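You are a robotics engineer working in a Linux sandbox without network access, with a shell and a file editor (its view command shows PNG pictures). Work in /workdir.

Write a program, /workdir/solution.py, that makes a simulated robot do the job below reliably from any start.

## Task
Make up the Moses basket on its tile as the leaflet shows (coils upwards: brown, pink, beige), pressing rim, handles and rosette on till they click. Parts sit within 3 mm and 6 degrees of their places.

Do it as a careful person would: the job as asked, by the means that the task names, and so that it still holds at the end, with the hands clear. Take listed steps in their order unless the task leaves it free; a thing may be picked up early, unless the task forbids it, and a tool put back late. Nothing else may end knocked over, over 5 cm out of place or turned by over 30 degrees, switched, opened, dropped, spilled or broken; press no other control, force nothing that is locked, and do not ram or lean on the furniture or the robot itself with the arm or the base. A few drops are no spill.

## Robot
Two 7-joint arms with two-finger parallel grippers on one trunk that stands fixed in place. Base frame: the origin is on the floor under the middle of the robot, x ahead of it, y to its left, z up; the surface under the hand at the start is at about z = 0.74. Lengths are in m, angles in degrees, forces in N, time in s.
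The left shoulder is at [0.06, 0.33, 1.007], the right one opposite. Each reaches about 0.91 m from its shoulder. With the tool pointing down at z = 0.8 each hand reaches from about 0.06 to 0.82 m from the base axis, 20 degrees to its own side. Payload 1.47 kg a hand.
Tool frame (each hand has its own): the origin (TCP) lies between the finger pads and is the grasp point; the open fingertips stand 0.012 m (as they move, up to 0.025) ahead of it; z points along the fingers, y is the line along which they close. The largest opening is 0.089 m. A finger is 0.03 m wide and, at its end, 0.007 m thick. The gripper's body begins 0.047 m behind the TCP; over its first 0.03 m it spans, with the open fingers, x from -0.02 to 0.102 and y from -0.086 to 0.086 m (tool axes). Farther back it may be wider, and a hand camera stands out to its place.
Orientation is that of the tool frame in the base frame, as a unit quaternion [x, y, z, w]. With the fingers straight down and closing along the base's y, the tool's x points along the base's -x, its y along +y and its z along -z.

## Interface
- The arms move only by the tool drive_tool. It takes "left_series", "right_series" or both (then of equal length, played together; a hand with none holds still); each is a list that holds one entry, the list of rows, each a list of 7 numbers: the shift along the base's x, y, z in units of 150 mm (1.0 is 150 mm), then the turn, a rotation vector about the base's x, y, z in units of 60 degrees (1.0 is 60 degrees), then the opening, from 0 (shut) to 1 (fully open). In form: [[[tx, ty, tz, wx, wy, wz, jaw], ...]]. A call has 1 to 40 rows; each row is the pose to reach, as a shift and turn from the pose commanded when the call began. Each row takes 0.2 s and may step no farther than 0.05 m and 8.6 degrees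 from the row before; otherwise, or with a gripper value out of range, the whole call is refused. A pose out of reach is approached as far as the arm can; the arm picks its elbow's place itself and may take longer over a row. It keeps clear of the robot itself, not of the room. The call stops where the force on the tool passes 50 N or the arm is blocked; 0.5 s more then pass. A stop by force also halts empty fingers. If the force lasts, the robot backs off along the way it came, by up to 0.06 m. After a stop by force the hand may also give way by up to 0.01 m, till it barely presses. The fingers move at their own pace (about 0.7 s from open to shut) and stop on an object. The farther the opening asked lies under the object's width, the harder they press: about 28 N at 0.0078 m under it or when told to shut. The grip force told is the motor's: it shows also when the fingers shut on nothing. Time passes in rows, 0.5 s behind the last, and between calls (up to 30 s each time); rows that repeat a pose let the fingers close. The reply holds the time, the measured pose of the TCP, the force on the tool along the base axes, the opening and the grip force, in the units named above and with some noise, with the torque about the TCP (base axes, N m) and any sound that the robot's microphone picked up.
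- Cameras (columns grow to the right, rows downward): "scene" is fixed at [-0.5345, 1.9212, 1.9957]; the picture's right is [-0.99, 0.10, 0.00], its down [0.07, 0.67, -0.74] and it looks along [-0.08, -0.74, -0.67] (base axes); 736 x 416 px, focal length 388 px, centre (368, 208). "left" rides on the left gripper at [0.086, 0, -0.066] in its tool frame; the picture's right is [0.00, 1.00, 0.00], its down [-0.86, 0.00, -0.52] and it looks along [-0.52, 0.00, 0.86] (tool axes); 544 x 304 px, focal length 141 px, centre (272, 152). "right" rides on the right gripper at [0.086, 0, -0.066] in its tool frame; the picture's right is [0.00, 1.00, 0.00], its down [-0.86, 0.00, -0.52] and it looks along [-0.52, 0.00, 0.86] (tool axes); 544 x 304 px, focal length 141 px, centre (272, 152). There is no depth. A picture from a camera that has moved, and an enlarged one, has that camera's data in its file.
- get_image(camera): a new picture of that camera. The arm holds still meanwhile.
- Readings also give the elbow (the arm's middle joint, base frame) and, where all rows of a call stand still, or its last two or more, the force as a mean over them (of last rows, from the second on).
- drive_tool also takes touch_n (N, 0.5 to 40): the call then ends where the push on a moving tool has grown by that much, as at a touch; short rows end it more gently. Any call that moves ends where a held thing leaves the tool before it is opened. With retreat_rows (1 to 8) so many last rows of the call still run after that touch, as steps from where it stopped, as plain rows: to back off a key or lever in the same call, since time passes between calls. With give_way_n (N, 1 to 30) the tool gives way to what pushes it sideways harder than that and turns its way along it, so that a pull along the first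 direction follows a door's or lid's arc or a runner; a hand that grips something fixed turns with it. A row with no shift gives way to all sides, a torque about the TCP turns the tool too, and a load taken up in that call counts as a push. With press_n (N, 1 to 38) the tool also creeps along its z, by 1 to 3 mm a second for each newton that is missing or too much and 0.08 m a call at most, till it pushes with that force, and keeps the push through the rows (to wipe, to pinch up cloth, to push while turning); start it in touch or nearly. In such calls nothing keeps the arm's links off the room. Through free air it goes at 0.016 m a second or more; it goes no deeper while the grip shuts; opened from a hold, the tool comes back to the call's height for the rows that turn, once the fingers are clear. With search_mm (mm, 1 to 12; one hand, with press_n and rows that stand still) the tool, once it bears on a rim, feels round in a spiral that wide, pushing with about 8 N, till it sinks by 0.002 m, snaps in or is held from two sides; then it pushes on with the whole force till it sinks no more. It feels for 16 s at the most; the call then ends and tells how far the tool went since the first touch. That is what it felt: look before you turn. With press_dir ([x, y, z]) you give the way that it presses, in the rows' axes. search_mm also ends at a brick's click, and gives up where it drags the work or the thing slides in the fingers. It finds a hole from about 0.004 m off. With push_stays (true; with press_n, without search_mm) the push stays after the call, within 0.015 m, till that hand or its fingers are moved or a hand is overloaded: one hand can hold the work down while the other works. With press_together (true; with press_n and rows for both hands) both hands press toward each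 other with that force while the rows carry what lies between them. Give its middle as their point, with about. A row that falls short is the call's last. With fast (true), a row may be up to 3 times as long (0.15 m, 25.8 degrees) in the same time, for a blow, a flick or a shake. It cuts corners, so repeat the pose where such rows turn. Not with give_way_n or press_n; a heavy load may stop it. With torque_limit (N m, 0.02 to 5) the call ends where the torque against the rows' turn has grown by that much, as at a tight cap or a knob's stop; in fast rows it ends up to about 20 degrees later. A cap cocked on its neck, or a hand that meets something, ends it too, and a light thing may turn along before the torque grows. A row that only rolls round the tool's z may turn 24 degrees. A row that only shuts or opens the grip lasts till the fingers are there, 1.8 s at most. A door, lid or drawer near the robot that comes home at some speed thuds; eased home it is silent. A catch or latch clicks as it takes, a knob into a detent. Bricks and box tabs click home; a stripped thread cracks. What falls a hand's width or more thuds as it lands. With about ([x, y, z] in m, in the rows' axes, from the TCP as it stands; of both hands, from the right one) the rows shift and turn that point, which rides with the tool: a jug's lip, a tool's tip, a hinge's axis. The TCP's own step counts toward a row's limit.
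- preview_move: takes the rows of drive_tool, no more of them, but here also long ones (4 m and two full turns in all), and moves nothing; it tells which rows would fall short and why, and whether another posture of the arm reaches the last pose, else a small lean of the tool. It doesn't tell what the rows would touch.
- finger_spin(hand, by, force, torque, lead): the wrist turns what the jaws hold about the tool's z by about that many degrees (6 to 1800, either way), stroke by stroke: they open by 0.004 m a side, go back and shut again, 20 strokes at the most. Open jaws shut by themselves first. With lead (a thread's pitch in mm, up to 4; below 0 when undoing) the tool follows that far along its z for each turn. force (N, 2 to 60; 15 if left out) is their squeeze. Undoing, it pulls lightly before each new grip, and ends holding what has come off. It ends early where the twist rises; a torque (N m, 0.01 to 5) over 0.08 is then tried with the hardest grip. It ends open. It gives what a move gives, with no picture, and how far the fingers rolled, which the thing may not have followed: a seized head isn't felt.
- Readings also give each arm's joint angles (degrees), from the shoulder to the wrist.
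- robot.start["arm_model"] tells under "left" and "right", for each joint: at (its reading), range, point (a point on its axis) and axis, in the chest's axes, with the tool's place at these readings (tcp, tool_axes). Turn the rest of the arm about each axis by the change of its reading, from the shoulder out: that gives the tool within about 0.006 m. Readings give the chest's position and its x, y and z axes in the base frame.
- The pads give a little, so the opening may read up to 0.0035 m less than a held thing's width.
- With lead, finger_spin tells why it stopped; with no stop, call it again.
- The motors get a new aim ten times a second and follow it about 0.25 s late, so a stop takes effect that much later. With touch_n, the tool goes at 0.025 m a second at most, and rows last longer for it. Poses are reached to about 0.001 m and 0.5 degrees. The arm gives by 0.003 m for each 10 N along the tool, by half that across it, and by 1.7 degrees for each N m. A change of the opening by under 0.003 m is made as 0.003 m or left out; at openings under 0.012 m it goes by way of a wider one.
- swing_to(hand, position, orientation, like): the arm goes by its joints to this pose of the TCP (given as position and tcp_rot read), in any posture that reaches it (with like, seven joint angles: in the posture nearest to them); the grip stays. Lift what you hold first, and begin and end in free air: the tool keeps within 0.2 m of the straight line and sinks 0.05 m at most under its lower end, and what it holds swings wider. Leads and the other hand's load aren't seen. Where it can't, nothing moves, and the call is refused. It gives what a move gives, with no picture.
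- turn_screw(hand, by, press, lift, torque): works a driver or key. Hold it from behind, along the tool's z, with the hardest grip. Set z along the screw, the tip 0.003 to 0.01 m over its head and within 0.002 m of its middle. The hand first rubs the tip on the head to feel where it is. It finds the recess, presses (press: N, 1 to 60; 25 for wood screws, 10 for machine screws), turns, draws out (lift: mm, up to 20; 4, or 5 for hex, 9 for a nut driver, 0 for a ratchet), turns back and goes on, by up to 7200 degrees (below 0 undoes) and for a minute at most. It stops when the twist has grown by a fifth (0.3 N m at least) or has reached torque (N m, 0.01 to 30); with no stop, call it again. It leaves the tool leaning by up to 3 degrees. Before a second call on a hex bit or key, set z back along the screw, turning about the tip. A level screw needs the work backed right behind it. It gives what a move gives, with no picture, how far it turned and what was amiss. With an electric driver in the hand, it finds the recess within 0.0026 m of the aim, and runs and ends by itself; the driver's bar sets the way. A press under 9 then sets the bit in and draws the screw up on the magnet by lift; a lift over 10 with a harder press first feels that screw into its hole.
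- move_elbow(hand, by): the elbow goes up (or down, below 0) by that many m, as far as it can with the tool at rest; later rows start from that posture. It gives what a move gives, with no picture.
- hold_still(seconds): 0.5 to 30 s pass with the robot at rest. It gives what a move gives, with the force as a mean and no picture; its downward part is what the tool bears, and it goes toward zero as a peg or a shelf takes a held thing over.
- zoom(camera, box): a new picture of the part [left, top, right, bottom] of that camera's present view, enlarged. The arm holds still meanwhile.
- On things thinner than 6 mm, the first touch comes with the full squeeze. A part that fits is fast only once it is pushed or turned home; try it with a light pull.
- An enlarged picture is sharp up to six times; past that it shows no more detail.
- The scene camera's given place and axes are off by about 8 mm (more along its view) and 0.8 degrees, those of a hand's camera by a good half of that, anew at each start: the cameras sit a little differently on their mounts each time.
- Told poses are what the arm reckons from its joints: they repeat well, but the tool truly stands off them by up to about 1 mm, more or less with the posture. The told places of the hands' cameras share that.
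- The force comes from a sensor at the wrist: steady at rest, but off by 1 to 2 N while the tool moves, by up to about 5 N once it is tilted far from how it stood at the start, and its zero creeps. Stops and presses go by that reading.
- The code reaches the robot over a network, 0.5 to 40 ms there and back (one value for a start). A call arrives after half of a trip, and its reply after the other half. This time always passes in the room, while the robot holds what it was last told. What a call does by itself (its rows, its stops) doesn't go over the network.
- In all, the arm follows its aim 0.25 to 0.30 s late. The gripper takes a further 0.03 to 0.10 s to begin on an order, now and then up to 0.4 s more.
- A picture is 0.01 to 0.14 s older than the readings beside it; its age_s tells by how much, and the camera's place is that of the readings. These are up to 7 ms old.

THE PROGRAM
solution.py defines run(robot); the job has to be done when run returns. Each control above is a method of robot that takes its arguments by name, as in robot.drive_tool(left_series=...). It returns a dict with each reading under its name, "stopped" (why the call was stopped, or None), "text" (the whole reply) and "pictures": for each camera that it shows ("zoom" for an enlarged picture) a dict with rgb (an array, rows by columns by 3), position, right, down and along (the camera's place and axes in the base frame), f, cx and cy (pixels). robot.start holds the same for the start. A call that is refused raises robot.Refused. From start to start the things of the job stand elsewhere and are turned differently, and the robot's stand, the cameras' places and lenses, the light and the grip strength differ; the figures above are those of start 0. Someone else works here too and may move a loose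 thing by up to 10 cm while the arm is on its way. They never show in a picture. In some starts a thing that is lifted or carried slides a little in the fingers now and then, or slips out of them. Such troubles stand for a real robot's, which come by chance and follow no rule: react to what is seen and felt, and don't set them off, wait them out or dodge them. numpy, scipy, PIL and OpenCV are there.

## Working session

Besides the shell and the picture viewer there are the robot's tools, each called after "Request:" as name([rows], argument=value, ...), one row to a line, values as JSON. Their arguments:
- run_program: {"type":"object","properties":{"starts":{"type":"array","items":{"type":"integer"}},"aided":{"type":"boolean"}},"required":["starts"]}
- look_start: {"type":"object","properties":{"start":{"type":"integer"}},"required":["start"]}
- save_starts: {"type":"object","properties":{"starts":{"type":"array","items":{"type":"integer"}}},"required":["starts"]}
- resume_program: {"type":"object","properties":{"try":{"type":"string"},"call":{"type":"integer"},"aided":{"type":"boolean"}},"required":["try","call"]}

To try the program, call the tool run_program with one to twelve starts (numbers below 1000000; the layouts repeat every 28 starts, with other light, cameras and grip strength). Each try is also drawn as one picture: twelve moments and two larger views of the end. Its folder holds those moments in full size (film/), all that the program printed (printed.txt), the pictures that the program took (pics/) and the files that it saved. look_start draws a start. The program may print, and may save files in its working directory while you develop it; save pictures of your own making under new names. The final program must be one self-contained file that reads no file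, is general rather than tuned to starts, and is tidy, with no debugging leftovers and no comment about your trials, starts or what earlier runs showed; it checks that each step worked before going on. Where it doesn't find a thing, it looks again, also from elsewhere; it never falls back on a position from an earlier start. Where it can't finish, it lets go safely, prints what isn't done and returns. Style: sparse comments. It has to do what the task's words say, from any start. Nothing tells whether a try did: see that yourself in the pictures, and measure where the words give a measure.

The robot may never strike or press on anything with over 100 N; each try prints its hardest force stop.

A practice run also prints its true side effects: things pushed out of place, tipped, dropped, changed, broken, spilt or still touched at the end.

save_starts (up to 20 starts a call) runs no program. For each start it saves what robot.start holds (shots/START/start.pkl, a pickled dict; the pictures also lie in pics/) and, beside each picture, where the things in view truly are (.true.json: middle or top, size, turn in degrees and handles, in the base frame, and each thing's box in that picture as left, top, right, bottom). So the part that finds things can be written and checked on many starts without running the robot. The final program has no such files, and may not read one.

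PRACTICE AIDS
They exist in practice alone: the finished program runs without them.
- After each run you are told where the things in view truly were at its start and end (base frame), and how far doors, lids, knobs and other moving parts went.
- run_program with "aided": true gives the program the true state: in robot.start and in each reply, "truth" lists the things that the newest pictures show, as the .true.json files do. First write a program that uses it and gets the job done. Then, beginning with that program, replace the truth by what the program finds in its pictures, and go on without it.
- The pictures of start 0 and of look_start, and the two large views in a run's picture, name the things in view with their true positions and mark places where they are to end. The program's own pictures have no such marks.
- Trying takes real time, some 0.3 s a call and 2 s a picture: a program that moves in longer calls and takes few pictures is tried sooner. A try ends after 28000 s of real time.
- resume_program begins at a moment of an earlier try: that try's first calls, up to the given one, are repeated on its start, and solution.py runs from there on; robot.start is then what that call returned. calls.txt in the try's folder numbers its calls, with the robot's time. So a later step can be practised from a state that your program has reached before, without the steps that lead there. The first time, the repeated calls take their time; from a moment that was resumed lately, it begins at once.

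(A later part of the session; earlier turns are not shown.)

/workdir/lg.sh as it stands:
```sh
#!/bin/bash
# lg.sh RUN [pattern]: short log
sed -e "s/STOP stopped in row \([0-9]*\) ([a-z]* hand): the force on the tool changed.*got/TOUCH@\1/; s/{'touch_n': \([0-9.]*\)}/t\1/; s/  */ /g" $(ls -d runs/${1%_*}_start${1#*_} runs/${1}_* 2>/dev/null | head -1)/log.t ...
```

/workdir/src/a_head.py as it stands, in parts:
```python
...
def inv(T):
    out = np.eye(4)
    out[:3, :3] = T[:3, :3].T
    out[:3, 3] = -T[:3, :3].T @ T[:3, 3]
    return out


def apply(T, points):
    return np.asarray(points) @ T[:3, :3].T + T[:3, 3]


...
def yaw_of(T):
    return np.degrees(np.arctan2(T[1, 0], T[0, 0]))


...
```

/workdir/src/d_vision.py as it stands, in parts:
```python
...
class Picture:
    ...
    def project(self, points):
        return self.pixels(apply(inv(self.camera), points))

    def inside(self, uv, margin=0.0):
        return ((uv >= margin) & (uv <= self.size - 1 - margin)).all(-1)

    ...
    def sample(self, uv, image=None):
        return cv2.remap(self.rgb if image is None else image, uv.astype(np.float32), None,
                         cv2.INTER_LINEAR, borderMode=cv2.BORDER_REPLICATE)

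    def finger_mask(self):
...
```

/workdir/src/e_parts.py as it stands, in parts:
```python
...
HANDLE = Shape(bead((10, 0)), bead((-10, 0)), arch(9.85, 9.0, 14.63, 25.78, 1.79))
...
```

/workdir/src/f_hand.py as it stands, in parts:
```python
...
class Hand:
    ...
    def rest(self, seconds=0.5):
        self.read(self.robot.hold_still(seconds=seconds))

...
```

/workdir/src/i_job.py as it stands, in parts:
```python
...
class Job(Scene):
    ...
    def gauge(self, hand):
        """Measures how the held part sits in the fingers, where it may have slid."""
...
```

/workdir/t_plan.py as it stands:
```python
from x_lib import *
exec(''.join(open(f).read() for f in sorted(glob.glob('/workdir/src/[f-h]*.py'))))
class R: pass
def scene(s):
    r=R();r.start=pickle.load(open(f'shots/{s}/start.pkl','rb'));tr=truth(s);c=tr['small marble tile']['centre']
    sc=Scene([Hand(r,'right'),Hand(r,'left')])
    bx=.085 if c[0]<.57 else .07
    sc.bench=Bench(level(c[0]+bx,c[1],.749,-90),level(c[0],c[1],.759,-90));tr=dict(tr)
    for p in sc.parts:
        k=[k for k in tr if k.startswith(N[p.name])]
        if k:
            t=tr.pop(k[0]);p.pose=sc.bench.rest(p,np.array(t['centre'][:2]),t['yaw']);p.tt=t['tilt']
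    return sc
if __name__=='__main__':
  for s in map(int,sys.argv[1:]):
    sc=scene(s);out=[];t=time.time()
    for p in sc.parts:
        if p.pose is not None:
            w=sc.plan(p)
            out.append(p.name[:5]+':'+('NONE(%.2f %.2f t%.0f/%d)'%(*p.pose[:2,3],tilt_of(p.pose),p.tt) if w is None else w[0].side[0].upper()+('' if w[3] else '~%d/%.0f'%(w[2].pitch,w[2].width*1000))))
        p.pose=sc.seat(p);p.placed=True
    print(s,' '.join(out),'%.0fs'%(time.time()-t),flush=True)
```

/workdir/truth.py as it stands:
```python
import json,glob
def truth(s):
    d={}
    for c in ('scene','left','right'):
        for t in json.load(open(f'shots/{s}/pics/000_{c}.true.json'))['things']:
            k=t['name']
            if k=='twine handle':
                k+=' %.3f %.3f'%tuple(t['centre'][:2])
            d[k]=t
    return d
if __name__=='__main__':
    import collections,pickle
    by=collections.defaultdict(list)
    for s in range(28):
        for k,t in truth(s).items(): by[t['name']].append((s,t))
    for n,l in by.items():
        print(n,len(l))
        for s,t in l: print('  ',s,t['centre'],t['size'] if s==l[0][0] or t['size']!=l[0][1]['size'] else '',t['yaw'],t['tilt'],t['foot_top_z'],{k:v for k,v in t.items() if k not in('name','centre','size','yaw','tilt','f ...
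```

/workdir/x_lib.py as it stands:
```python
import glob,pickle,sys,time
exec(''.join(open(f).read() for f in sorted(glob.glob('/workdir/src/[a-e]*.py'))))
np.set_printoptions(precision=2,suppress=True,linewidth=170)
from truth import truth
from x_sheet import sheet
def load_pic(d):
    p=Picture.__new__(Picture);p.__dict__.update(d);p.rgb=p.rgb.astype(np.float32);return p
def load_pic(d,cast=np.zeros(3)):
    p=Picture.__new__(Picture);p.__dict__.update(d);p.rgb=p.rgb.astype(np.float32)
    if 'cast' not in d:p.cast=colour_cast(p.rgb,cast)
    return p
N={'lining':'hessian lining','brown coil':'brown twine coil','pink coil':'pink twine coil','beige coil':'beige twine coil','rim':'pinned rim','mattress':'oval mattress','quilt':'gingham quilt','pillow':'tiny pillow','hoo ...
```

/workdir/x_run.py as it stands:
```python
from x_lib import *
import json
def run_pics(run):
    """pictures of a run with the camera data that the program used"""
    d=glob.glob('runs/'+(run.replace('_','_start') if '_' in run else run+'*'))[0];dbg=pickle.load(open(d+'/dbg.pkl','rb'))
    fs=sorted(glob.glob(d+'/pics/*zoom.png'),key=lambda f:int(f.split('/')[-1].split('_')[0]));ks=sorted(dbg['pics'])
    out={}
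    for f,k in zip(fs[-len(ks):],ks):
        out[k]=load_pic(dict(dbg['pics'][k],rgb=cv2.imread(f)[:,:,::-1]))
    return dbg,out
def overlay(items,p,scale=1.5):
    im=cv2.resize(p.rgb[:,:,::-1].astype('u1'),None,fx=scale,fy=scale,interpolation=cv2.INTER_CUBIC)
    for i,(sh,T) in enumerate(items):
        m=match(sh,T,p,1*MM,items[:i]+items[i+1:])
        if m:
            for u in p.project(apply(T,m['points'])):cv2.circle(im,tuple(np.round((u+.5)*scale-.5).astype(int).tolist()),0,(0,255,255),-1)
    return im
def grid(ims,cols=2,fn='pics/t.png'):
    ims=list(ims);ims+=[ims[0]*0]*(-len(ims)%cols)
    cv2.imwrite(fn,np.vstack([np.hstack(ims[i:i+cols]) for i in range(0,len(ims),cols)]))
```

View /workdir/pics/t.png

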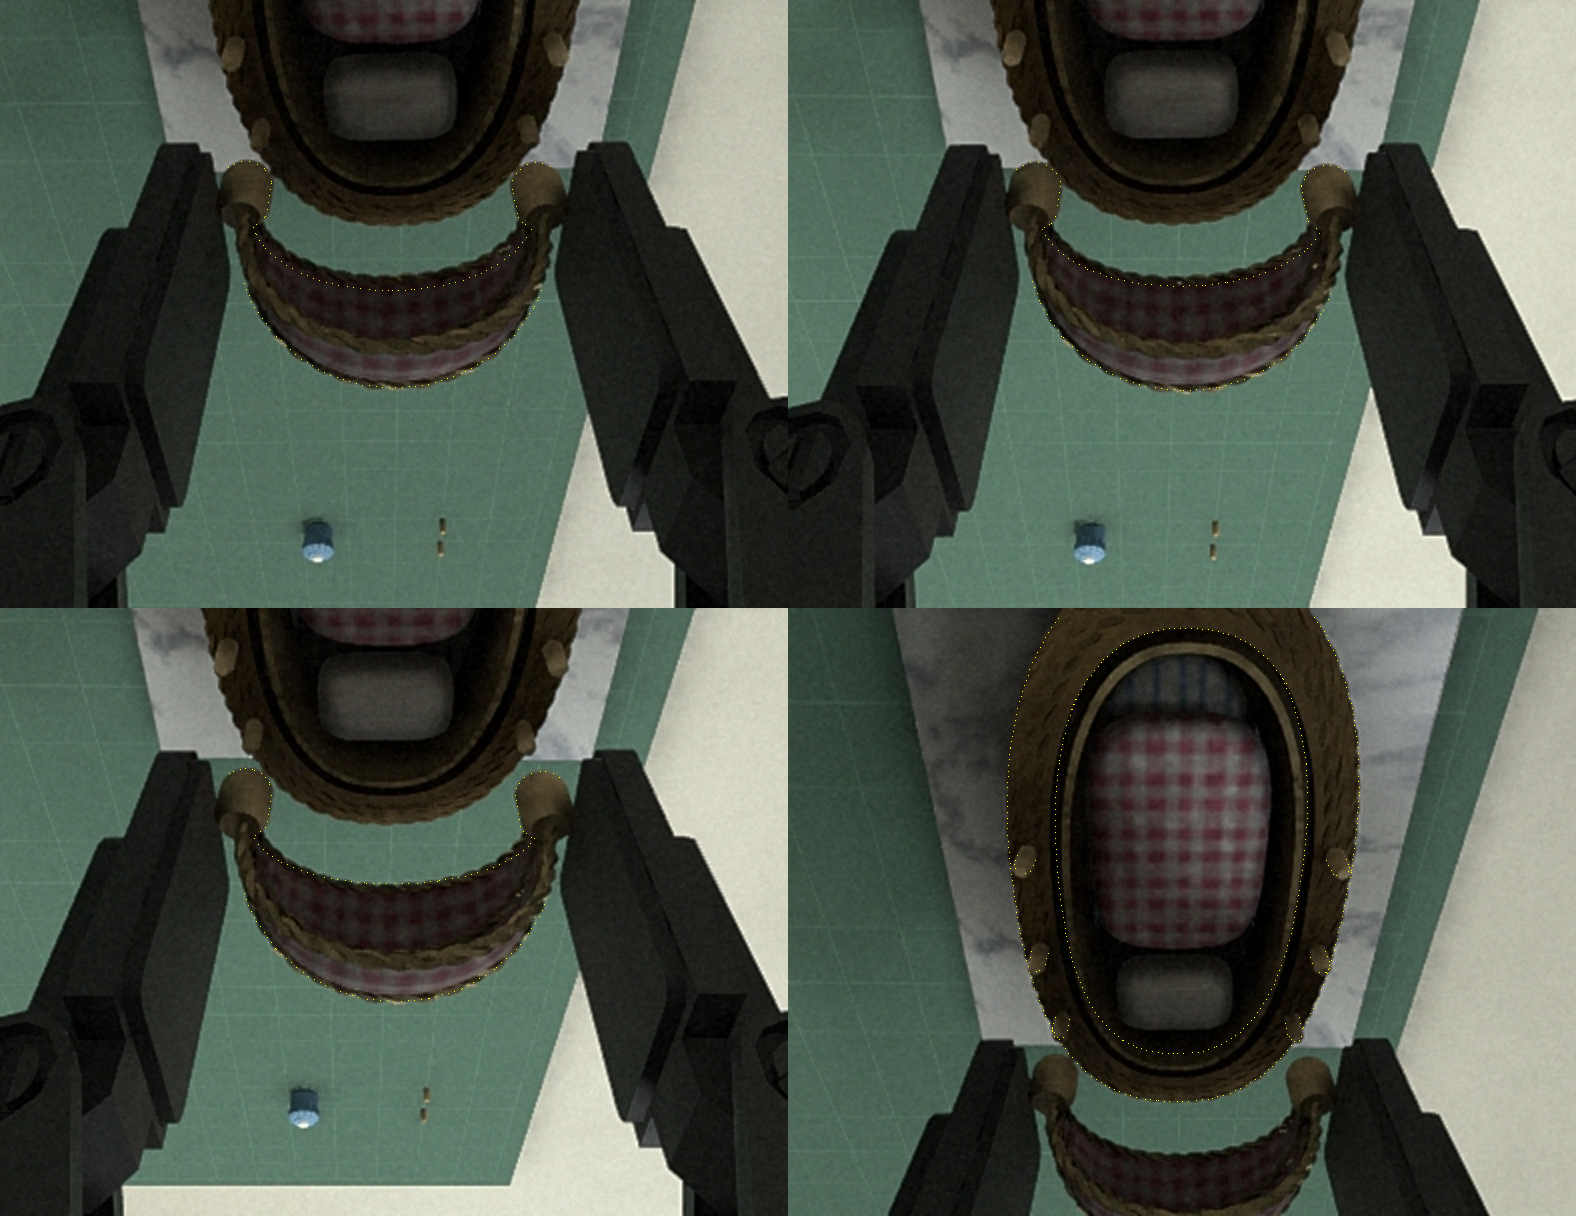

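```bash
cd /workdir && for r in 6 11; do ./lg.sh 025_$r | sed -n '/add first/,$p' | cut -c1-170 | grep -v "survey" | tail -n +3| head -24; done; ./lg.sh 025_14 | sed -n '/add first/,$p' | cut -c1-150 | grep -v "survey\|hold_" | head -44
```

```text
 plan first handle (590.4 287.4 754.1 y103.0 t97.0) ('left', 'pitch', 12, 'width 28.2', False)
 #402 682.6s drive r 5 [599.2 51.4 970.7] F [-0.2 -0.7 0.5] op 88.7/0.2 
 #404 690.9s drive l 22 [582.6 296.5 877.2] F [-0.2 0.3 0.6] op 88.3/0.0 
 #405 692.3s drive l 4 [595.7 288.5 867.5] F [-0.2 0.2 0.1] op 88.3/0.1 
 fit111 refine (590.7 286.7 755.0 y103.1 t97.4) d [-0.07 0.8 -0.53] [ 0.38 0.08 -0.32] q 0.95
 plan first handle (590.7 286.7 755.0 y103.1 t97.4) ('left', 'pitch', 12, 'width 28.2', False)
 #407 694.5s drive l 5 [594.8 287.9 795.7] F [-0.2 0.3 0.1] op 36.5/0.1 
 fit112 refine (590.2 286.7 755.5 y103.3 t97.7) d [ 0.1 0.43 -0.55] [0.32 0.17 0.01] q 0.93
 fit113 refine (590.6 286.7 755.2 y103.2 t97.7) d [-0.06 -0.18 0.37] [ 0.02 -0.12 0.07] q 0.94
 #409 695.6s drive l 1 [595.3 287.6 790.5] F [-0.2 0.3 0.1] op 36.5/0.1 
 #410 697.4s drive l 6 t3 [595.9 288.7 780.7] F [-0.1 0.4 0.3] op 36.5/0.1 
 #411 700.8s drive l 13 t2 [596.3 288.4 775.3] F [-0.1 0.1 0.7] op 36.5/0.2 TOUCH@13 
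 #412 702.0s drive l 2 [596.3 288.6 775.7] F [-0.3 1.2 1.1] op 29.6/0.7 
 #413 703.0s drive l 2 [596. 288.4 775.8] F [0. 0. 0.6] op 28.3/18.3 
 #414 704.8s drive l 6 [596.4 288.5 805.6] F [-0.1 0.3 0.3] op 28.3/17.8 
 lay_down left #414
 fit114 gauge (591.5 287.7 784.7 y101.9 t97.3) d [0.59 0.41 1.39] [-0.42 -1.16 0.77] q 0.96
 fit115 gauge (591.5 287.7 784.7 y101.8 t97.2) d [-0. -0. -0.03] [-0.09 -0.03 0.54] q 0.97
 held off by [-1.86 0.33 -3.27] [-0.32 -0.55 1. ]
 #416 711.8s drive l 6 [596.9 288.4 970.4] F [-0.4 0.1 0.2] op 28.3/17.6 
END cpu 81 clock 715.2 calls 417
 plan first handle (598.8 -301.6 754.3 y-159.0 t97.0) ('right', 'pitch', 12, 'width 28.2', False)
 #387 608.5s drive r 9 [ 596.8 -296.6 868.1] F [-0.6 0.2 0.2] op 88.3/0.0 
 fit118 refine (599.4 -300.8 754.9 y-157.7 t97.9) d [ 0.15 0.54 -0.69] [ 0.9 -0.69 0.17] q 0.95
 plan first handle (599.4 -300.8 754.9 y-157.7 t97.9) ('right', 'pitch', 12, 'width 28.2', False)
 #389 610.6s drive r 5 [ 597.3 -296.2 795.4] F [-0.9 0.3 0.4] op 36.0/0.1 
 fit119 refine (600.1 -301.2 755.7 y-157.5 t98.2) d [-0.54 0.66 -0.76] [0.32 0.22 0.33] q 0.93
 fit120 refine (599.5 -300.9 755.3 y-157.8 t98.2) d [ 0.47 -0.36 0.6 ] [-0.04 -0.43 -0.92] q 0.90
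 #391 611.6s drive r 1 [ 596.6 -295.9 790.8] F [-1.1 0.5 0. ] op 36.0/0.1 
 #392 613.3s drive r 6 t3 [ 596.6 -295.5 780.8] F [-0.7 0.1 0.5] op 36.0/0.1 
 #393 616.5s drive r 13 t2 [ 596.7 -294.9 775.5] F [-0.7 0.2 0.3] op 36.0/0.1 
 #394 617.6s drive r 2 [ 596.8 -295.4 775.1] F [-0.8 0.3 0.3] op 30.0/0.0 
 #395 618.5s drive r 2 [ 596.7 -295.5 775.2] F [-0.7 0.4 0.3] op 28.3/18.6 
 #396 620.3s drive r 6 [ 596.9 -295.8 804.9] F [-0.6 0.5 0.4] op 28.3/18.1 
 lay_down right #396
 fit121 gauge (599.7 -301.2 785.1 y-158.2 t97.4) d [-0.19 -0.62 -0.66] [-0.84 -0.48 0.45] q 0.97
 fit122 gauge (599.6 -300.8 784.7 y-158.2 t97.1) d [-0.05 -0.36 0.5 ] [-0.29 0.14 0.36] q 0.99
 held off by [ 0.66 -0.37 -3.32] [-0.35 -0.72 0.23]
 #398 623.9s drive r 6 [ 596.5 -295.7 970.6] F [-0.9 0.5 0.1] op 28.3/18.9 
END cpu 55 clock 626.1 calls 399
== add first handle #422
 take first handle #422
 plan first handle (525.2 -349.4 754.4 y107.0 t97.0) ('right', 'pitch', 0, 'width 28.2', True)
 #423 660.0s drive r 15 [ 520.6 -350.5 867.3] F [0.1 0. 0.1] op 89.0/0.1 
 fit124 refine (523.9 -350.1 755.2 y107.6 t97.3) d [-0.36 0.73 -0.23] [ 0.3 0.55 -0.19] q 0.98
 plan first handle (523.9 -350.1 755.2 y107.6 t97.3) ('right', 'pitch', 0, 'width 28.2', True)
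 #425 662.0s drive r 5 [ 521.8 -350.8 796.4] F [-0.4 0.2 0. ] op 35.8/0.0 
 fit125 refine (523.8 -350.1 755.7 y-72.5 t97.6) d [-0. -0.56 -0.17] [-0.34 0.06 -0.09] q 0.97
 fit126 refine (523.5 -350.2 756.3 y-72.4 t98.1) d [ 0.02 -0.5 -0.38] [-0.49 -0.04 -0.06] q 0.96
 #427 663.0s drive r 1 [ 522.1 -350.8 791.5] F [-0.3 0. 0. ] op 35.8/0.1 
 #428 664.8s drive r 6 t3 [ 519.8 -351.2 780.7] F [-0.3 0.2 0. ] op 35.8/0.0 
 #429 665.9s drive r 13 t2 [ 520.1 -351.1 780.3] F [-0.3 0.1 0.3] op 35.8/0.0 TOUCH@3 
 #430 667.3s drive r 4 [ 519.6 -351.6 867.7] F [-0.1 -0.1 0.3] op 35.8/0.1 
 NOTE LOST the fingers met something by the first handle
 overview #430
 #431 668.8s drive r 5 [ 519.3 -351.5 970.1] F [-0.3 0.1 -0.1] op 35.8/0.0 
 #433 674.0s drive l 3 [ 299.9 449.9 1079.9] F [-0.3 -0.2 0. ] op 89.0/0.1 
 #443 683.5s drive l 3 [684.8 339.1 994. ] F [-0.4 0.1 0.1] op 89.0/0.1 
 #445 686.9s drive r 3 [ 300.3 -380.2 1080. ] F [ 0.1 0.1 -0.2] op 89.0/0.0 
 take first handle #463
 plan first handle (525.2 -349.5 754.4 y107.0 t97.0) ('right', 'pitch', 0, 'width 28.2', True)
 #464 716.2s drive r 26 [ 520.8 -350.2 866.8] F [0.1 0.3 0.1] op 89.0/0.0 
 fit127 refine (524.0 -350.1 755.1 y107.6 t97.4) d [ 0.18 0.67 -0.29] [ 0.39 0.56 -0. ] q 0.98
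 plan first handle (524.0 -350.1 755.1 y107.6 t97.4) ('right', 'pitch', 0, 'width 28.2', True)
 #466 718.1s drive r 5 [ 522. -350.9 796.4] F [-0.2 0. 0.1] op 36.5/0.0 
 fit128 refine (523.5 -350.1 755.8 y-72.4 t97.7) d [-0.12 -0.67 -0.52] [-0.35 0.01 -0.15] q 0.98
 fit129 refine (523.7 -350.1 755.8 y-72.4 t97.9) d [0.09 0.03 0.15] [-0.14 -0.06 0.19] q 0.98
 #468 719.1s drive r 1 [ 521.7 -351.1 791. ] F [0.2 0.2 0.4] op 36.5/0.0 
 #469 720.8s drive r 6 t3 [ 520.1 -351.1 779.9] F [0.1 0. 0.1] op 36.5/0.1 
 #470 722.0s drive r 13 t2 [ 520.4 -351. 779.6] F [-0.4 -0.1 0.1] op 36.5/0.3 TOUCH@3 
 #471 723.2s drive r 2 [ 520.6 -350.7 780.4] F [0. 1. 2.1] op 29.4/0.5 
 #472 724.1s drive r 2 [ 520.3 -349.8 781. ] F [-0.5 3.6 2.7] op 27.2/2.1 
 #473 725.8s drive r 6 [ 519.9 -351.2 810. ] F [-0.1 -0.1 -0.2] op 26.2/0.0 
 NOTE LOST the first handle slipped out
 overview #473
 #474 727.6s drive r 6 [ 520. -351.1 970.9] F [-0.4 0.1 0.2] op 26.2/0.0 
 #476 733.5s drive l 3 [ 300.6 450.3 1079.4] F [-0.3 -0.4 0. ] op 89.0/0.0 
 #486 743.9s drive l 3 [634.8 325. 993.6] F [-0.2 0. -0.2] op 89.0/0.1 
 #488 747.1s drive r 3 [ 300.3 -379.9 1079.9] F [0.1 0.3 0.1] op 89.0/0.1 
 take first handle #506
 plan first handle (525.3 -350.1 754.4 y112.0 t97.0) ('right', 'pitch', 0, 'width 28.2', True)
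 #507 776.7s drive r 25 [ 521.8 -351.3 866.4] F [-0.3 0.2 0.1] op 89.0/0.0 
 fit130 refine (524.1 -349.9 755.1 y108.5 t97.5) d [-0.56 0.75 -0. ] [ 0.53 1.48 -0.19] q 0.98
 plan first handle (524.1 -349.9 755.1 y108.5 t97.5) ('right', 'pitch', 0, 'width 28.2', True)
```

```bash
cd /workdir && python - <<'E'
from x_run import *
dbg,P=run_pics('025_14')
ims=[]
for k in (124,125):
    f=dbg['fits'][k];p=P[f['pics'][-1]];ims.append(overlay([(HANDLE,f['T'])],p,1.3))
ks=[k for k in P if k<34]
ims+=[overlay([],P[k],1.3) for k in ks[3:5]]
grid(ims,2)
E
./lg.sh 025_13 | sed -n '/add second/,$p' | cut -c1-150 | grep -v "survey\|hold_" | awk '/hand_over/{f=1} f' | head -34
```

```text
 hand_over right #583
 fit149 gauge (524.4 -313.2 781.2 y174.7 t93.1) d [0.56 0.2 0.95] [ 0.8 -1.67 0.28] q 0.55
 fit150 gauge (525.1 -316.0 777.5 y176.9 t89.8) d [0.14 3.65 2.9 ] [ 2.84 -2.13 1.12] q 0.77
 held off by [-2.99 -1.68 2.5 ] [-1.57 -3.72 -3.69]
 #585 917.3s drive r 26 [412.8 -32.3 815. ] F [ 0.2 -0.7 -0.1] op 27.3/26.5 
 #586 919.0s drive r 6 [399.5 0. 799.9] F [ 0.2 -1. 0. ] op 27.3/27.1 
 #587 923.0s drive l 15 [392.6 112.9 958.7] F [ 1.9 1.3 -0.4] op 60.1/0.0 
 #588 924.6s drive l 5 [395.1 81.9 833.6] F [ 2.2 1.3 -0.2] op 60.1/0.0 
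 fit151 gauge (399.5 22.5 787.5 y3.8 t51.6) d [-0.09 0.09 -0.01] [-0.16 0.19 0.11] q 0.81
 fit152 gauge (399.5 22.8 787.5 y3.9 t51.5) d [0.02 0.24 0.22] [0.13 0.05 0.19] q 0.82
 held off by [-3.04 -1.6 2.56] [-1.68 -3.56 -3.5 ]
 fit153 hand_over (400.6 23.0 786.2 y3.8 t51.7) d [ 0.45 0.69 -0.37] [-0.03 0.01 -0.02] q 0.59
 #592 927.0s drive l 3 [396.3 67.1 822.8] F [ 2.1 1.4 -0.3] op 13.6/0.1 
 #593 930.1s drive l 13 t3 [397.6 50.5 808.5] F [ 2.3 1.5 -0.3] op 13.6/0.0 
 #594 931.6s drive l 2 [398. 51. 808.4] F [ 3.2 2.6 -0.5] op 3.7/20.8 STOP stopped in row 2 (right hand): the held thing left the tool; the commanded 
 #595 932.4s drive l 2 [398.1 50.7 808.6] F [ 2.3 1.2 -0.4] op 3.7/21.0 STOP stopped in row 2 (right hand): the held thing left the tool; the commande
 #596 933.5s drive r 2 [400.1 -0.2 800.8] F [ 0. -1.1 0.2] op 40.0/0.1 
 #597 935.1s drive r 5 [400. -29. 841.6] F [ 0.2 -0.9 0.3] op 40.0/0.0 
 #598 936.6s drive r 5 [399.9 -29. 970.8] F [ 0.1 -1. 0.1] op 40.0/0.1 
 fit_on left #599
 #600 944.6s drive l 23 [571.1 -79.7 855.1] F [-0.1 0. 0.8] op 3.7/21.1 
 #601 946.0s drive l 4 [571. -79.4 847.8] F [ 0.1 -0.3 0.7] op 3.7/21.1 
 fit154 follow (597.5 -79.5 759.2 y-90.0 t0.0) d [ 0.25 0.03 -0. ] [-0. 0. -0.07] q 0.97
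 fit155 follow (597.3 -79.3 791.9 y-88.7 t0.1) d [ 0.04 0.2 -0.01] [-0.02 -0. 0.37] q 0.84
 fit156 gauge (570.3 -81.2 812.0 y-88.5 t0.1) d [ 2.07 0.14 -0.17] [ 0.05 -0.15 0.35] q 0.88
 fit157 gauge (570.3 -81.4 812.1 y-88.4 t0.1) d [0.17 0.01 0.15] [-0. -0.2 0.05] q 0.84
 held off by [1.99 0.03 0.25] [ 0.28 0.19 -0.34]
 #605 947.7s drive l 4 [570.8 -78.3 846. ] F [0.2 0.1 0.5] op 3.7/20.7 
 #606 949.0s drive l 4 [571.6 -77.3 843.6] F [-0.4 0.2 2.1] op 3.7/21.0 
 #607 950.2s drive l 13 t2.0 [571.7 -77.4 843.6] F [ 0.1 -0.1 1.4] op 3.7/21.1 TOUCH@3 
 NOTE short 8.6 of 6.1 off [0.51 0.48]
 #608 951.4s drive l 3 [571.7 -77.2 844.9] F [ 0.1 -0.3 0.7] op 3.7/21.1 
 #609 952.5s drive l 3 [571.4 -77.2 846. ] F [0. 0. 0.4] op 3.7/20.6 
 #610 953.9s drive l 4 [571.4 -77.1 843.6] F [-0.2 0.2 1.1] op 3.7/20.4 
```

View /workdir/pics/t.png

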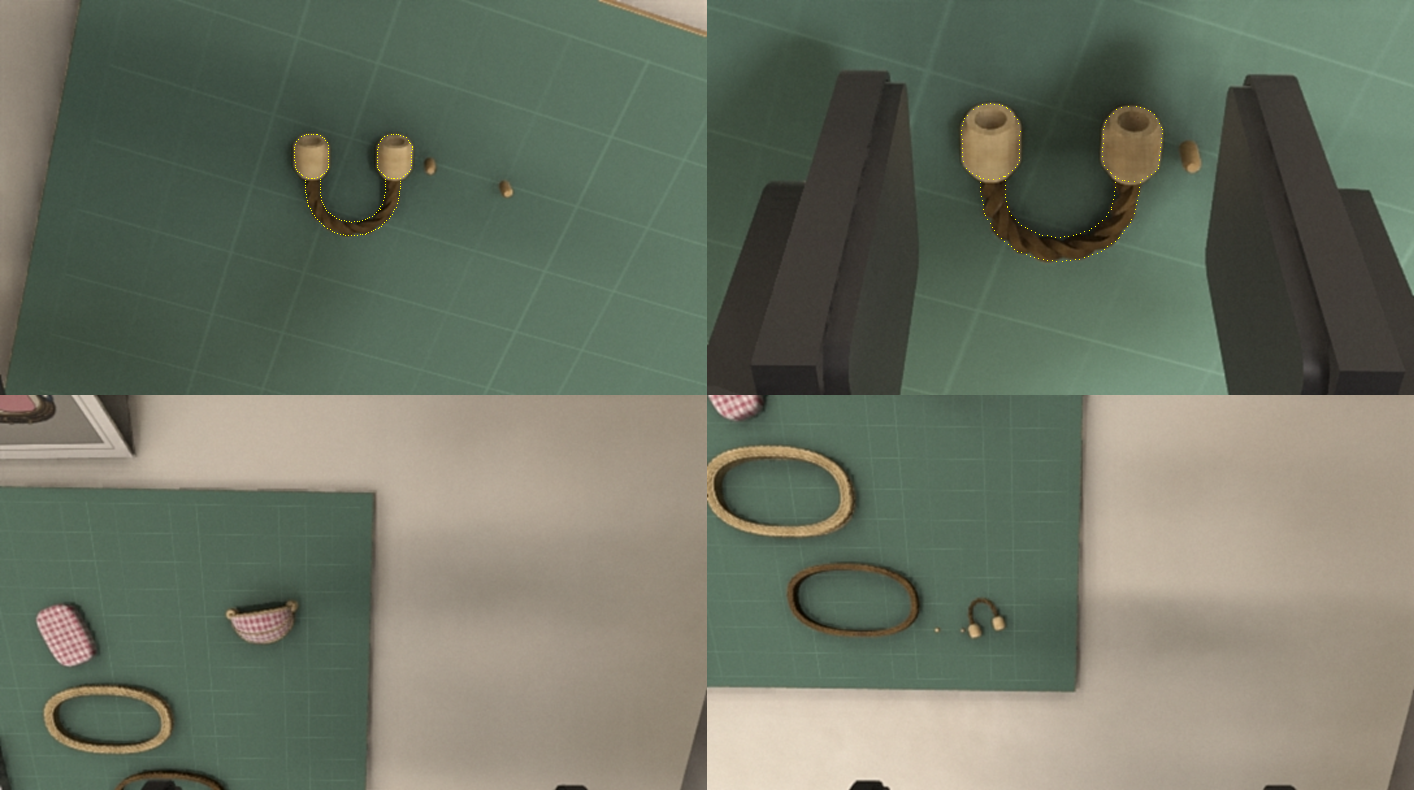

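```bash
cd /workdir
python - <<'E'
from x_run import *
for s in (0,5,6,11): print(truth(s)['gingham hood'])
ims=[]
for r in ('025_0','025_5','025_6','025_11','025_14','025_1'):
    dbg,P=run_pics(r);board,tile=dbg['bench']
    print(r,(inv(tile)@board)[:3,3]*1000,yaw_of(inv(tile)@board))
    pics=[p for k,p in P.items() if k<34]
    for p in pics:p.camera=p.told@dbg['fix'][p.side]
    u,v=np.mgrid[-.165:.165:.0008,-.395:.395:.0008]
    X=apply(board,np.stack([v,-u,0*u+.003],-1));best=np.full(u.shape,9.);im=np.zeros(u.shape+(3,),np.float32)
    for p in pics:
        uv=p.project(X);d=np.linalg.norm(X[...,:2]-p.camera[:2,3],axis=-1)+9*~p.inside(uv,3)+9*(p.sample(uv,p.finger_mask().astype('f4'))>0)
        m=d<best;im[m]=p.sample(uv)[m];best[m]=d[m]
    ims.append(np.clip(im*110/im.mean(),0,255)[:,:,::-1].astype('u1'))
grid(ims,2)
E
```

```text
{'name': 'gingham hood', 'centre': [0.633, -0.507, 0.765], 'size': [0.029, 0.055, 0.032], 'yaw': 90.0, 'tilt': 4, 'foot_top_z': [0.748, 0.782], 'box': [209, 145, 222, 163]}
{'name': 'gingham hood', 'centre': [0.742, -0.384, 0.765], 'size': [0.029, 0.055, 0.032], 'yaw': -153.0, 'tilt': 4, 'foot_top_z': [0.748, 0.782], 'box': [236, 190, 249, 200]}
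{'name': 'gingham hood', 'centre': [0.715, -0.349, 0.765], 'size': [0.029, 0.055, 0.032], 'yaw': 168.0, 'tilt': 4, 'foot_top_z': [0.748, 0.782], 'box': [210, 179, 224, 190]}
{'name': 'gingham hood', 'centre': [0.682, -0.557, 0.765], 'size': [0.029, 0.055, 0.032], 'yaw': 48.0, 'tilt': 4, 'foot_top_z': [0.748, 0.782], 'box': [189, 182, 202, 194]}
025_0 [  0.17  85.73 -10.  ] 0.07630535806227232
025_5 [  0.84  86.11 -10.02] -0.26075702154839664
025_6 [  0.    84.83 -10.02] -0.34076846755091333
025_11 [ 0.1  85.54 -9.97] 0.035161142530101455
025_14 [ 0.15 85.35 -9.99] 0.13014629332488248
025_1 [ 0.08 84.71 -9.99] -0.07308347556046031
```

View /workdir/pics/t.png

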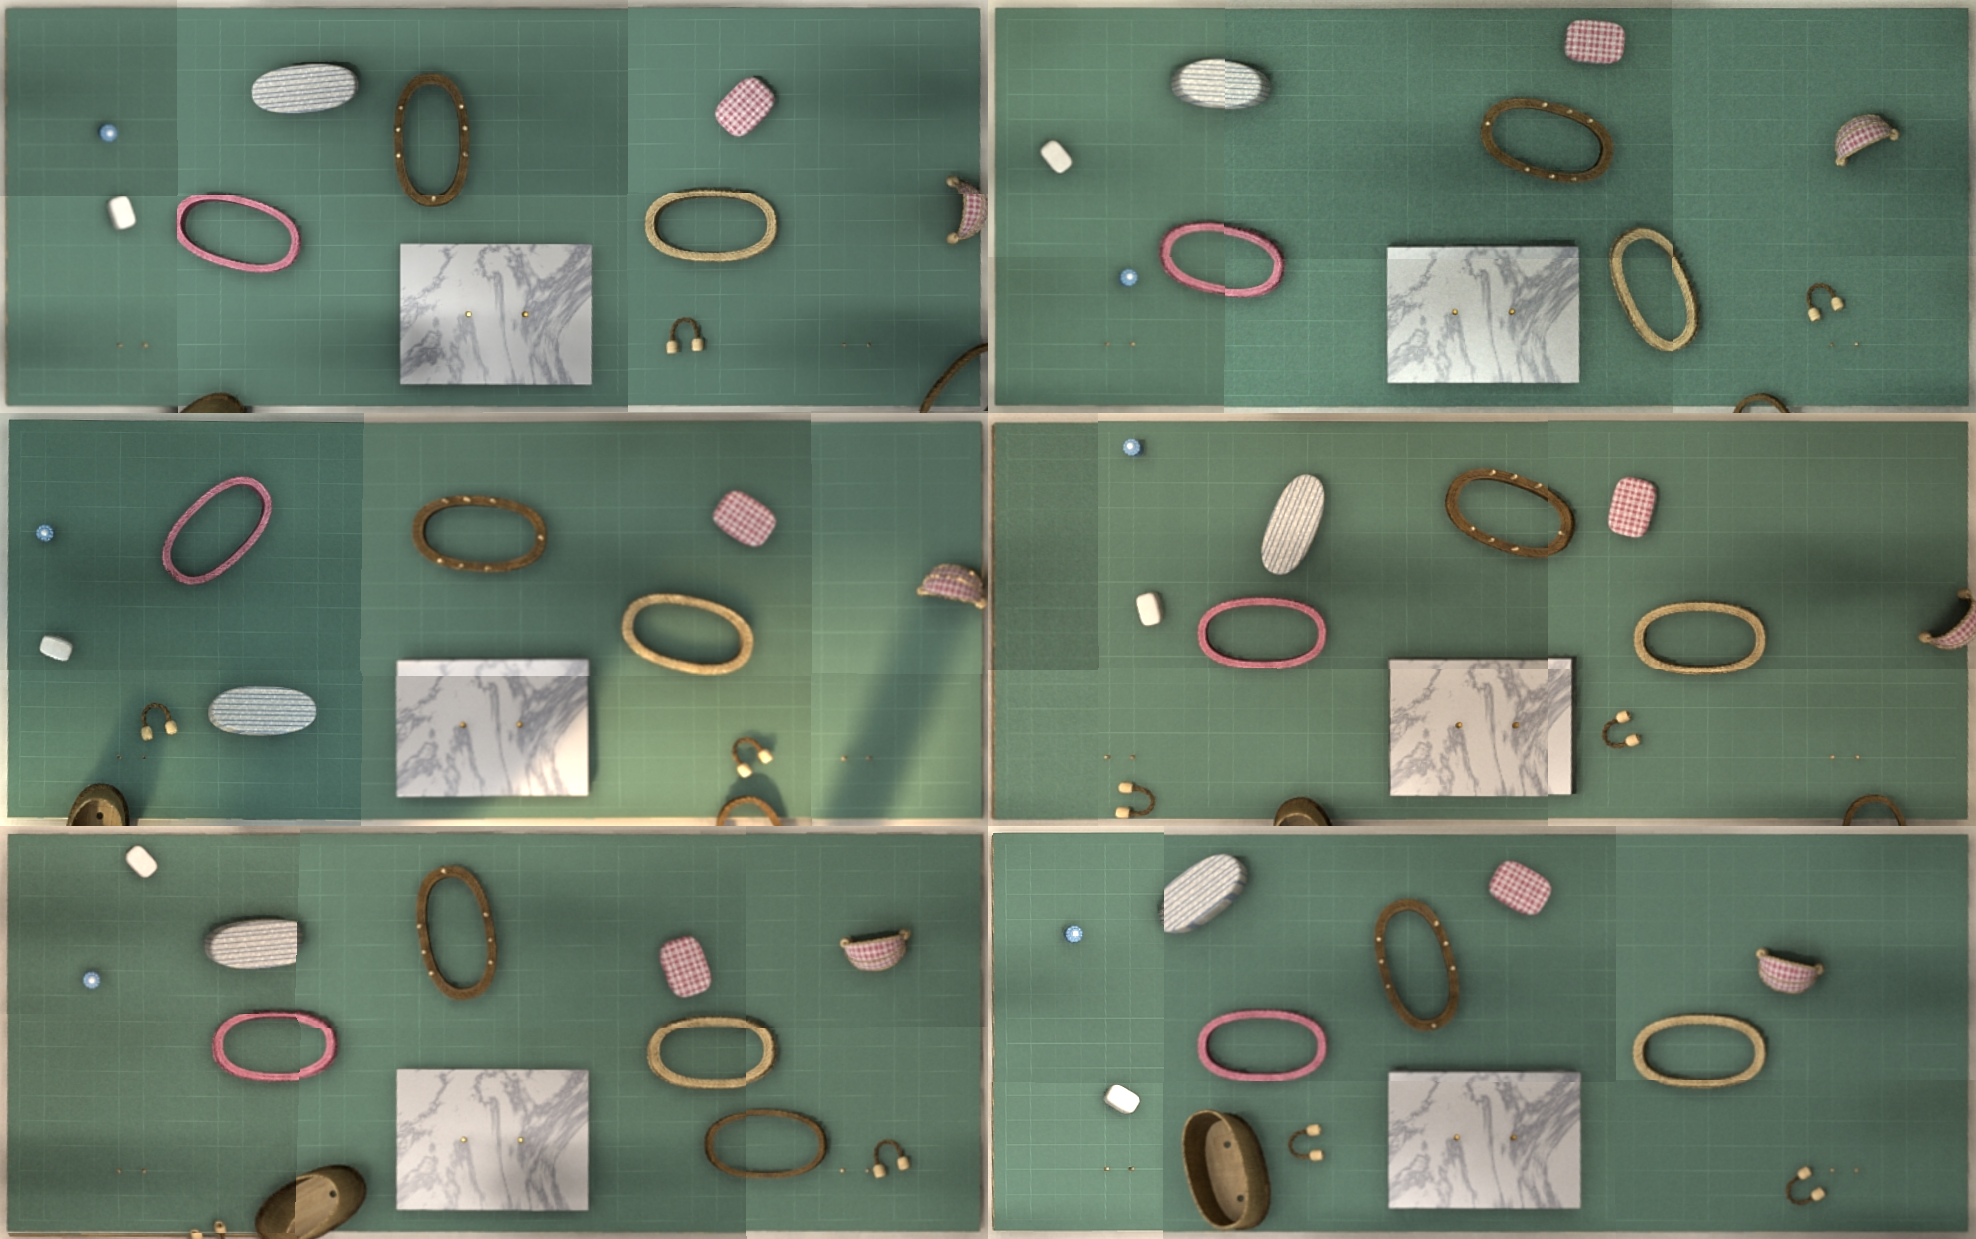

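```bash
cd /workdir
sed -i 's/bx=.085 if c\[0\]<.57 else .07/bx=.085/' t_plan.py; (timeout 570 python t_plan.py $(seq 0 13) > /tmp/p1.txt 2>&1 &  timeout 570 python t_plan.py $(seq 14 27) > /tmp/p2.txt 2>&1; wait); cat /tmp/p1.txt /tmp/p2.txt | sed -e 's/ [a-z ]*:[RL]\( \|$\)/ /g' -e 's/ [a-z ]*:[RL]\( \|$\)/ /g'  -e 's/ [a-z ]*:[RL]\( \|$\)/ /g'; python - <<'E'
from truth import truth
for s in range(28):
    t=truth(s);c=t['small marble tile']['centre']
    print(s,c[:2],[(round((v['centre'][0]-c[0]+.075)*1000),round((v['centre'][1]-c[1])*1000),v['yaw'],v['tilt']) for k,v in t.items() if k.startswith('twine handle') and (abs(v['tilt']-97)>2 and abs(v['tilt']-83)>2 or abs(v['centre'][0]-c[0]+.075)<.03)])
E
```

```text
0 mattr:L~22/36 hood:R~12/55 secon:R~22/28 1s
1 pink :L~0/55 rim:R~0/11 mattr:L~22/36 quilt:R~22/33 1s
2 linin:L~0/44 quilt:R~12/33 hood:R~22/55 secon:R~-12/28 1s
3 mattr:R~12/80 secon:R~22/28 0s
4 rim:R~22/59 mattr:NONE(0.79 0.16 t0/0) quilt:R~12/33 first:L~12/28 secon:R~12/28 1s
5 mattr:L~22/80 quilt:R~22/46 1s
6 rim:L~12/11 quilt:R~12/33 hood:R~32/55 1s
7 quilt:L~32/46 secon:NONE(0.47 -0.32 t95/89) 1s
8 linin:L~0/44 rim:R~12/59 mattr:R~32/80 quilt:NONE(0.74 -0.13 t0/0) pillo:L~0/25 hood:R~32/25 1s
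9 mattr:L~32/36 first:NONE(0.45 -0.07 t97/97) roset:L~0/12 1s
10 rim:R~12/59 quilt:R~0/46 first:L~22/28 1s
11 rim:R~12/59 mattr:R~22/36 quilt:R~12/33 secon:R~12/28 2s
12 beige:R~0/10 rim:L~0/11 mattr:L~22/36 hood:R~12/55 first:L~-32/28 1s
13 rim:R~12/11 mattr:R~22/36 1s
14 rim:R~12/59 pillo:L~12/25 first:L~12/28 1s
15 mattr:L~12/36 quilt:R~32/46 pillo:L~32/25 secon:R~12/28 roset:L~0/12 3s
16 rim:R~12/59 first:L~12/28 0s
17 pillo:L 0s
18 quilt:R~22/33 first:L~22/28 0s
19 rim:R~12/59 mattr:L~12/36 0s
20 quilt:R~32/33 roset:L~0/12 1s
21 mattr:L~0/36 quilt:R~22/33 0s
22 brown:R~0/8 rim:R~12/59 1s
23 rim:R~0/59 mattr:L~22/36 hood:R~12/55 first:NONE(0.47 0.18 t97/97) 1s
24 mattr:L~12/36 pillo:L~12/25 first:L~12/28 1s
25 mattr:R~22/36 quilt:R~12/33 first:NONE(0.48 0.12 t98/84) secon:NONE(0.46 -0.15 t97/97) 1s
26 mattr:R~12/36 secon:R~12/28 0s
27 quilt:R~32/33 0s
0 [0.55, -0.13] []
1 [0.6, -0.13] []
2 [0.55, -0.18] []
3 [0.55, -0.03] []
4 [0.6, -0.03] [(94, 389, -149.0, 100)]
5 [0.6, -0.08] []
6 [0.6, 0.02] []
7 [0.55, 0.02] [(-5, -330, 177.0, 89)]
8 [0.6, -0.18] []
9 [0.55, -0.13] [(-18, 76, 146.0, 97)]
10 [0.55, -0.03] [(20, 113, -178.0, 97)]
11 [0.6, -0.18] [(15, 276, -7.0, 97)]
12 [0.6, 0.02] [(0, -1, 89.0, 55), (14, -357, -178.0, 97)]
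13 [0.6, -0.08] [(1, -247, -6.0, 84)]
14 [0.55, -0.03] [(-5, 226, -69.0, 126)]
15 [0.6, -0.18] [(21, -216, 147.0, 97)]
16 [0.55, -0.03] [(-2, 298, -83.0, 130)]
17 [0.55, -0.03] []
18 [0.55, 0.07] []
19 [0.55, -0.13] []
20 [0.55, -0.13] []
21 [0.55, -0.03] []
22 [0.55, -0.03] [(21, -276, -124.0, 97)]
23 [0.55, -0.13] [(-18, 306, -81.0, 97)]
24 [0.55, -0.13] [(3, -361, 161.0, 76)]
25 [0.55, -0.13] [(1, 236, -4.0, 84), (-20, -33, -42.0, 97)]
26 [0.55, -0.13] [(22, 285, 111.0, 97)]
27 [0.55, -0.03] []
```

```bash
cd /workdir && for r in 025_0 025_1 025_2 025_3 025_12 024_10 025_5 025_6 025_11 025_14; do echo "--- $r"; ./lg.sh $r | awk '/^== add/{n=substr($3,1,4)} /gauge/{q=$NF} /held off/{sub(/.*by /,""); if(!(n in c))c[n]=0; if(c[n]++<2)printf "%s %s q%s | ",n,$0,q} END{print ""}' | sed -e 's/\([0-9]\.[0-9]\)[0-9] /\1 /g; s/\([0-9]\.[0-9]\)[0-9]\]/\1]/g; s/\[ /[/g; s/ \]/]/g'; done
```

```text
--- 025_0
lini [-1.6 -0.0 0.7] [-0.1 1.3 0.2] q0.9 | 
--- 025_1
lini [-0.3 -0.3 1.3] [-0.3 0.6 0.2] q0.9 | brow [0.9 0.1 -0.3] [0.1 0.1 -0.1] q0.8 | pink [-0.8 -0.0 -0.4] [-0.0 -0.0 -0.0] q0.9 | pink [0.2 0.2 0.0] [0.6 -0.4 -0.5] q0.9 | beig [1.2 0.0 0.3] [0.0 -0.1 0.1] q0.9 | rim [-1.0 -0.1 -0.0] [-0.4 -0.2 0.0] q0.9 | 
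--- 025_2
lini [-0.0 0.2 -0.3] [-0.7 0.6 -0.4] q0.9 | lini [0.2 0.4 -0.9] [0.1 0.9 0.0] q0.9 | 
--- 025_3
lini [-1.3 -0.5 -0.5] [-0.3 0.6 0.2] q0.9 | brow [-0.2 -0.1 -1.1] [0.1 -0.0 0.0] q0.8 | pink [0.0 -0.2 -0.6] [-0.5 -0.2 0.4] q0.9 | 
--- 025_12
lini [-0.1 -0.4 0.0] [-0.1 0.6 -0.1] q0.9 | 
--- 024_10
lini [-2.8 0.2 2.9] [0.2 6.7 -2.6] q0.2 | lini [-3.0 0.1 6.4] [0.0 9.0 -0.3] q0.9 | brow [-0.1 0.2 -0.0] [0.1 0.3 0.1] q0.8 | pink [-0.8 0.2 0.5] [0.6 -0.6 -0.0] q0.9 | beig [-0.1 0.0 1.2] [-0.2 -0.1 0.2] q0.9 | rim [-8.1 0.5 14.2] [0.1 -5.7 0.2] q0.6 | rim [-1.1 0.2 0.0] [0.1 -0.2 0.1] q0.8 | matt [-0.0 -0.1 0.1] [-0.1 -0.5 -0.0] q1.0 | quil [0.5 0.1 0.2] [0.0 -0.3 0.2] q1.0 | quil [-0.1 0.2 0.2] [0.1 -0.1 -0.3] q0.9 | pill [1.2 0.1 -0.8] [0.2 -2.2 -0.3] q1.0 | hood [-0.8 0.2 -0.2] [0.0 2.1 -1.0] q0.8 | firs [-0.3 0.1 0.1] [0.5 0.4 -1.0] q0.9 | firs [-0.2 -0.0 1.3] [0.2 0.0 0.3] q0.5 | 
--- 025_5
lini [-1.9 -0.4 -0.1] [-0.2 0.5 0.7] q0.9 | brow [0.0 -0. 0.0] [0.0 -0.3 0.3] q0.8 | pink [-1.4 -0.1 -1.7] [-0.0 -0.5 -0.0] q0.9 | beig [0. 0.1 0.5] [-0.1 0.1 0.0] q0.9 | rim [-1.4 0.0 0.3] [-0.2 0.3 0.2] q0.8 | matt [-0.9 0.0 -1.1] [0.1 -1.9 0.0] q0.8 | matt [0.6 -0.2 -0.8] [-0.1 -0.5 0.1] q1.0 | quil [2.1 0.5 0.3] [0.4 -2.8 -1.6] q0.5 | quil [0.4 0.1 0.8] [0.0 -0.2 0.0] q1.0 | pill [0.7 -0.0 -0.5] [0.0 -1.8 0.4] q1.0 | hood [-0.1 -0.0 0.8] [0.1 0.0 0.8] q0.8 | hood [-1.9 -0.1 1.5] [-0.0 3.6 0.9] q0.8 | 
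--- 025_6
lini [-0.9 0.1 0.1] [-0.0 -0.1 0.7] q0.9 | brow [0.4 0.1 -0.2] [-0.1 0.1 -0.0] q0.8 | pink [-0.5 0.4 -0.5] [0.0 -0.3 -0.1] q0.9 | beig [0.5 0.2 0.9] [0.0 -0.9 -0.0] q0.8 | rim [0.0 0.1 1.5] [-0.0 -1.8 0.] q0.4 | rim [-0.5 0.3 -0.0] [0.0 0.1 0.1] q0.7 | matt [0.4 0.5 -0.9] [0.3 -0.5 -0.4] q0.9 | quil [-0.0 0.1 0.3] [0.0 -0.1 -0.0] q1.0 | quil [0.9 0.2 0.0] [0.2 -0.2 0.1] q0.9 | pill [-0.4 0.1 -0.4] [-0.1 -0.5 -0.3] q1.0 | hood [0.2 -0.2 1.2] [-0.1 -2.0 0.7] q0.8 | hood [1.1 0.1 0.1] [0.1 -0.3 -0.5] q0.8 | firs [-1.8 0.3 -3.2] [-0.3 -0.5 1.] q0.9 | 
--- 025_11
lini [-1.1 -0.3 0.6] [0.0 0.7 0.6] q0.9 | brow [0.2 -0.3 0.2] [-0.0 0.3 1.0] q0.9 | pink [-0.7 -0.2 1.1] [-0.1 -0.0 0.3] q0.9 | beig [-1.0 -0.2 0.7] [-0.1 -0.1 -0.0] q0.8 | rim [1.1 -0.0 0.7] [0.6 -0.3 -0.5] q0.9 | rim [0.1 -0.3 0.2] [-0.1 -0.2 -0.0] q0.7 | matt [0.2 -0.3 0.1] [-0.3 -0.1 0.2] q0.9 | matt [-0.3 -0.2 0.2] [-0.0 -0.3 -0.1] q1.0 | quil [0.5 -0.3 -0.4] [-0.1 -0.5 0.3] q0.9 | quil [0.3 -0.2 -0.4] [-0.0 -0.2 -0.3] q1.0 | pill [1.7 -0.0 -0.4] [0.0 -2.7 -0.0] q1.0 | pill [1.4 -0.1 -0.0] [0.1 -1.8 0.1] q0.9 | hood [-3.8 -0.2 2.3] [0.3 7.5 -0.7] q0.8 | firs [0.6 -0.3 -3.3] [-0.3 -0.7 0.2] q0.9 | 
--- 025_14
lini [-0.8 0.0 1.4] [0.1 0.4 0.3] q0.9 | brow [-0.2 -0. 0.3] [-0.0 0.0 0.3] q0.8 | pink [-0.5 -0.4 -0.8] [-0.6 -0.1 -0.0] q0.9 | beig [0.1 -0.0 0.5] [-0.1 -0.3 0.2] q0.9 | rim [0.4 -0.0 0.5] [-0.2 -0.0 0.3] q0.9 | rim [0.3 -0.0 0.1] [-0.2 -0.0 0.0] q0.8 | matt [0.4 -0.3 -0.9] [-0.3 -0.6 0.0] q1.0 | quil [-0.4 -0.0 -0.3] [-0.1 0.1 -0.2] q0.8 | pill [1.7 0.2 -1.1] [-0.1 -2.4 -0.1] q0.9 | pill [2.1 -0.3 -0.2] [-0.3 -3.1 0.2] q1.0 | hood [0.5 -0.2 1.2] [-0.4 -1.7 1.7] q0.4 | hood [0.3 -0.1 1.6] [-0.0 -2.0 1.7] q0.7 | 
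```

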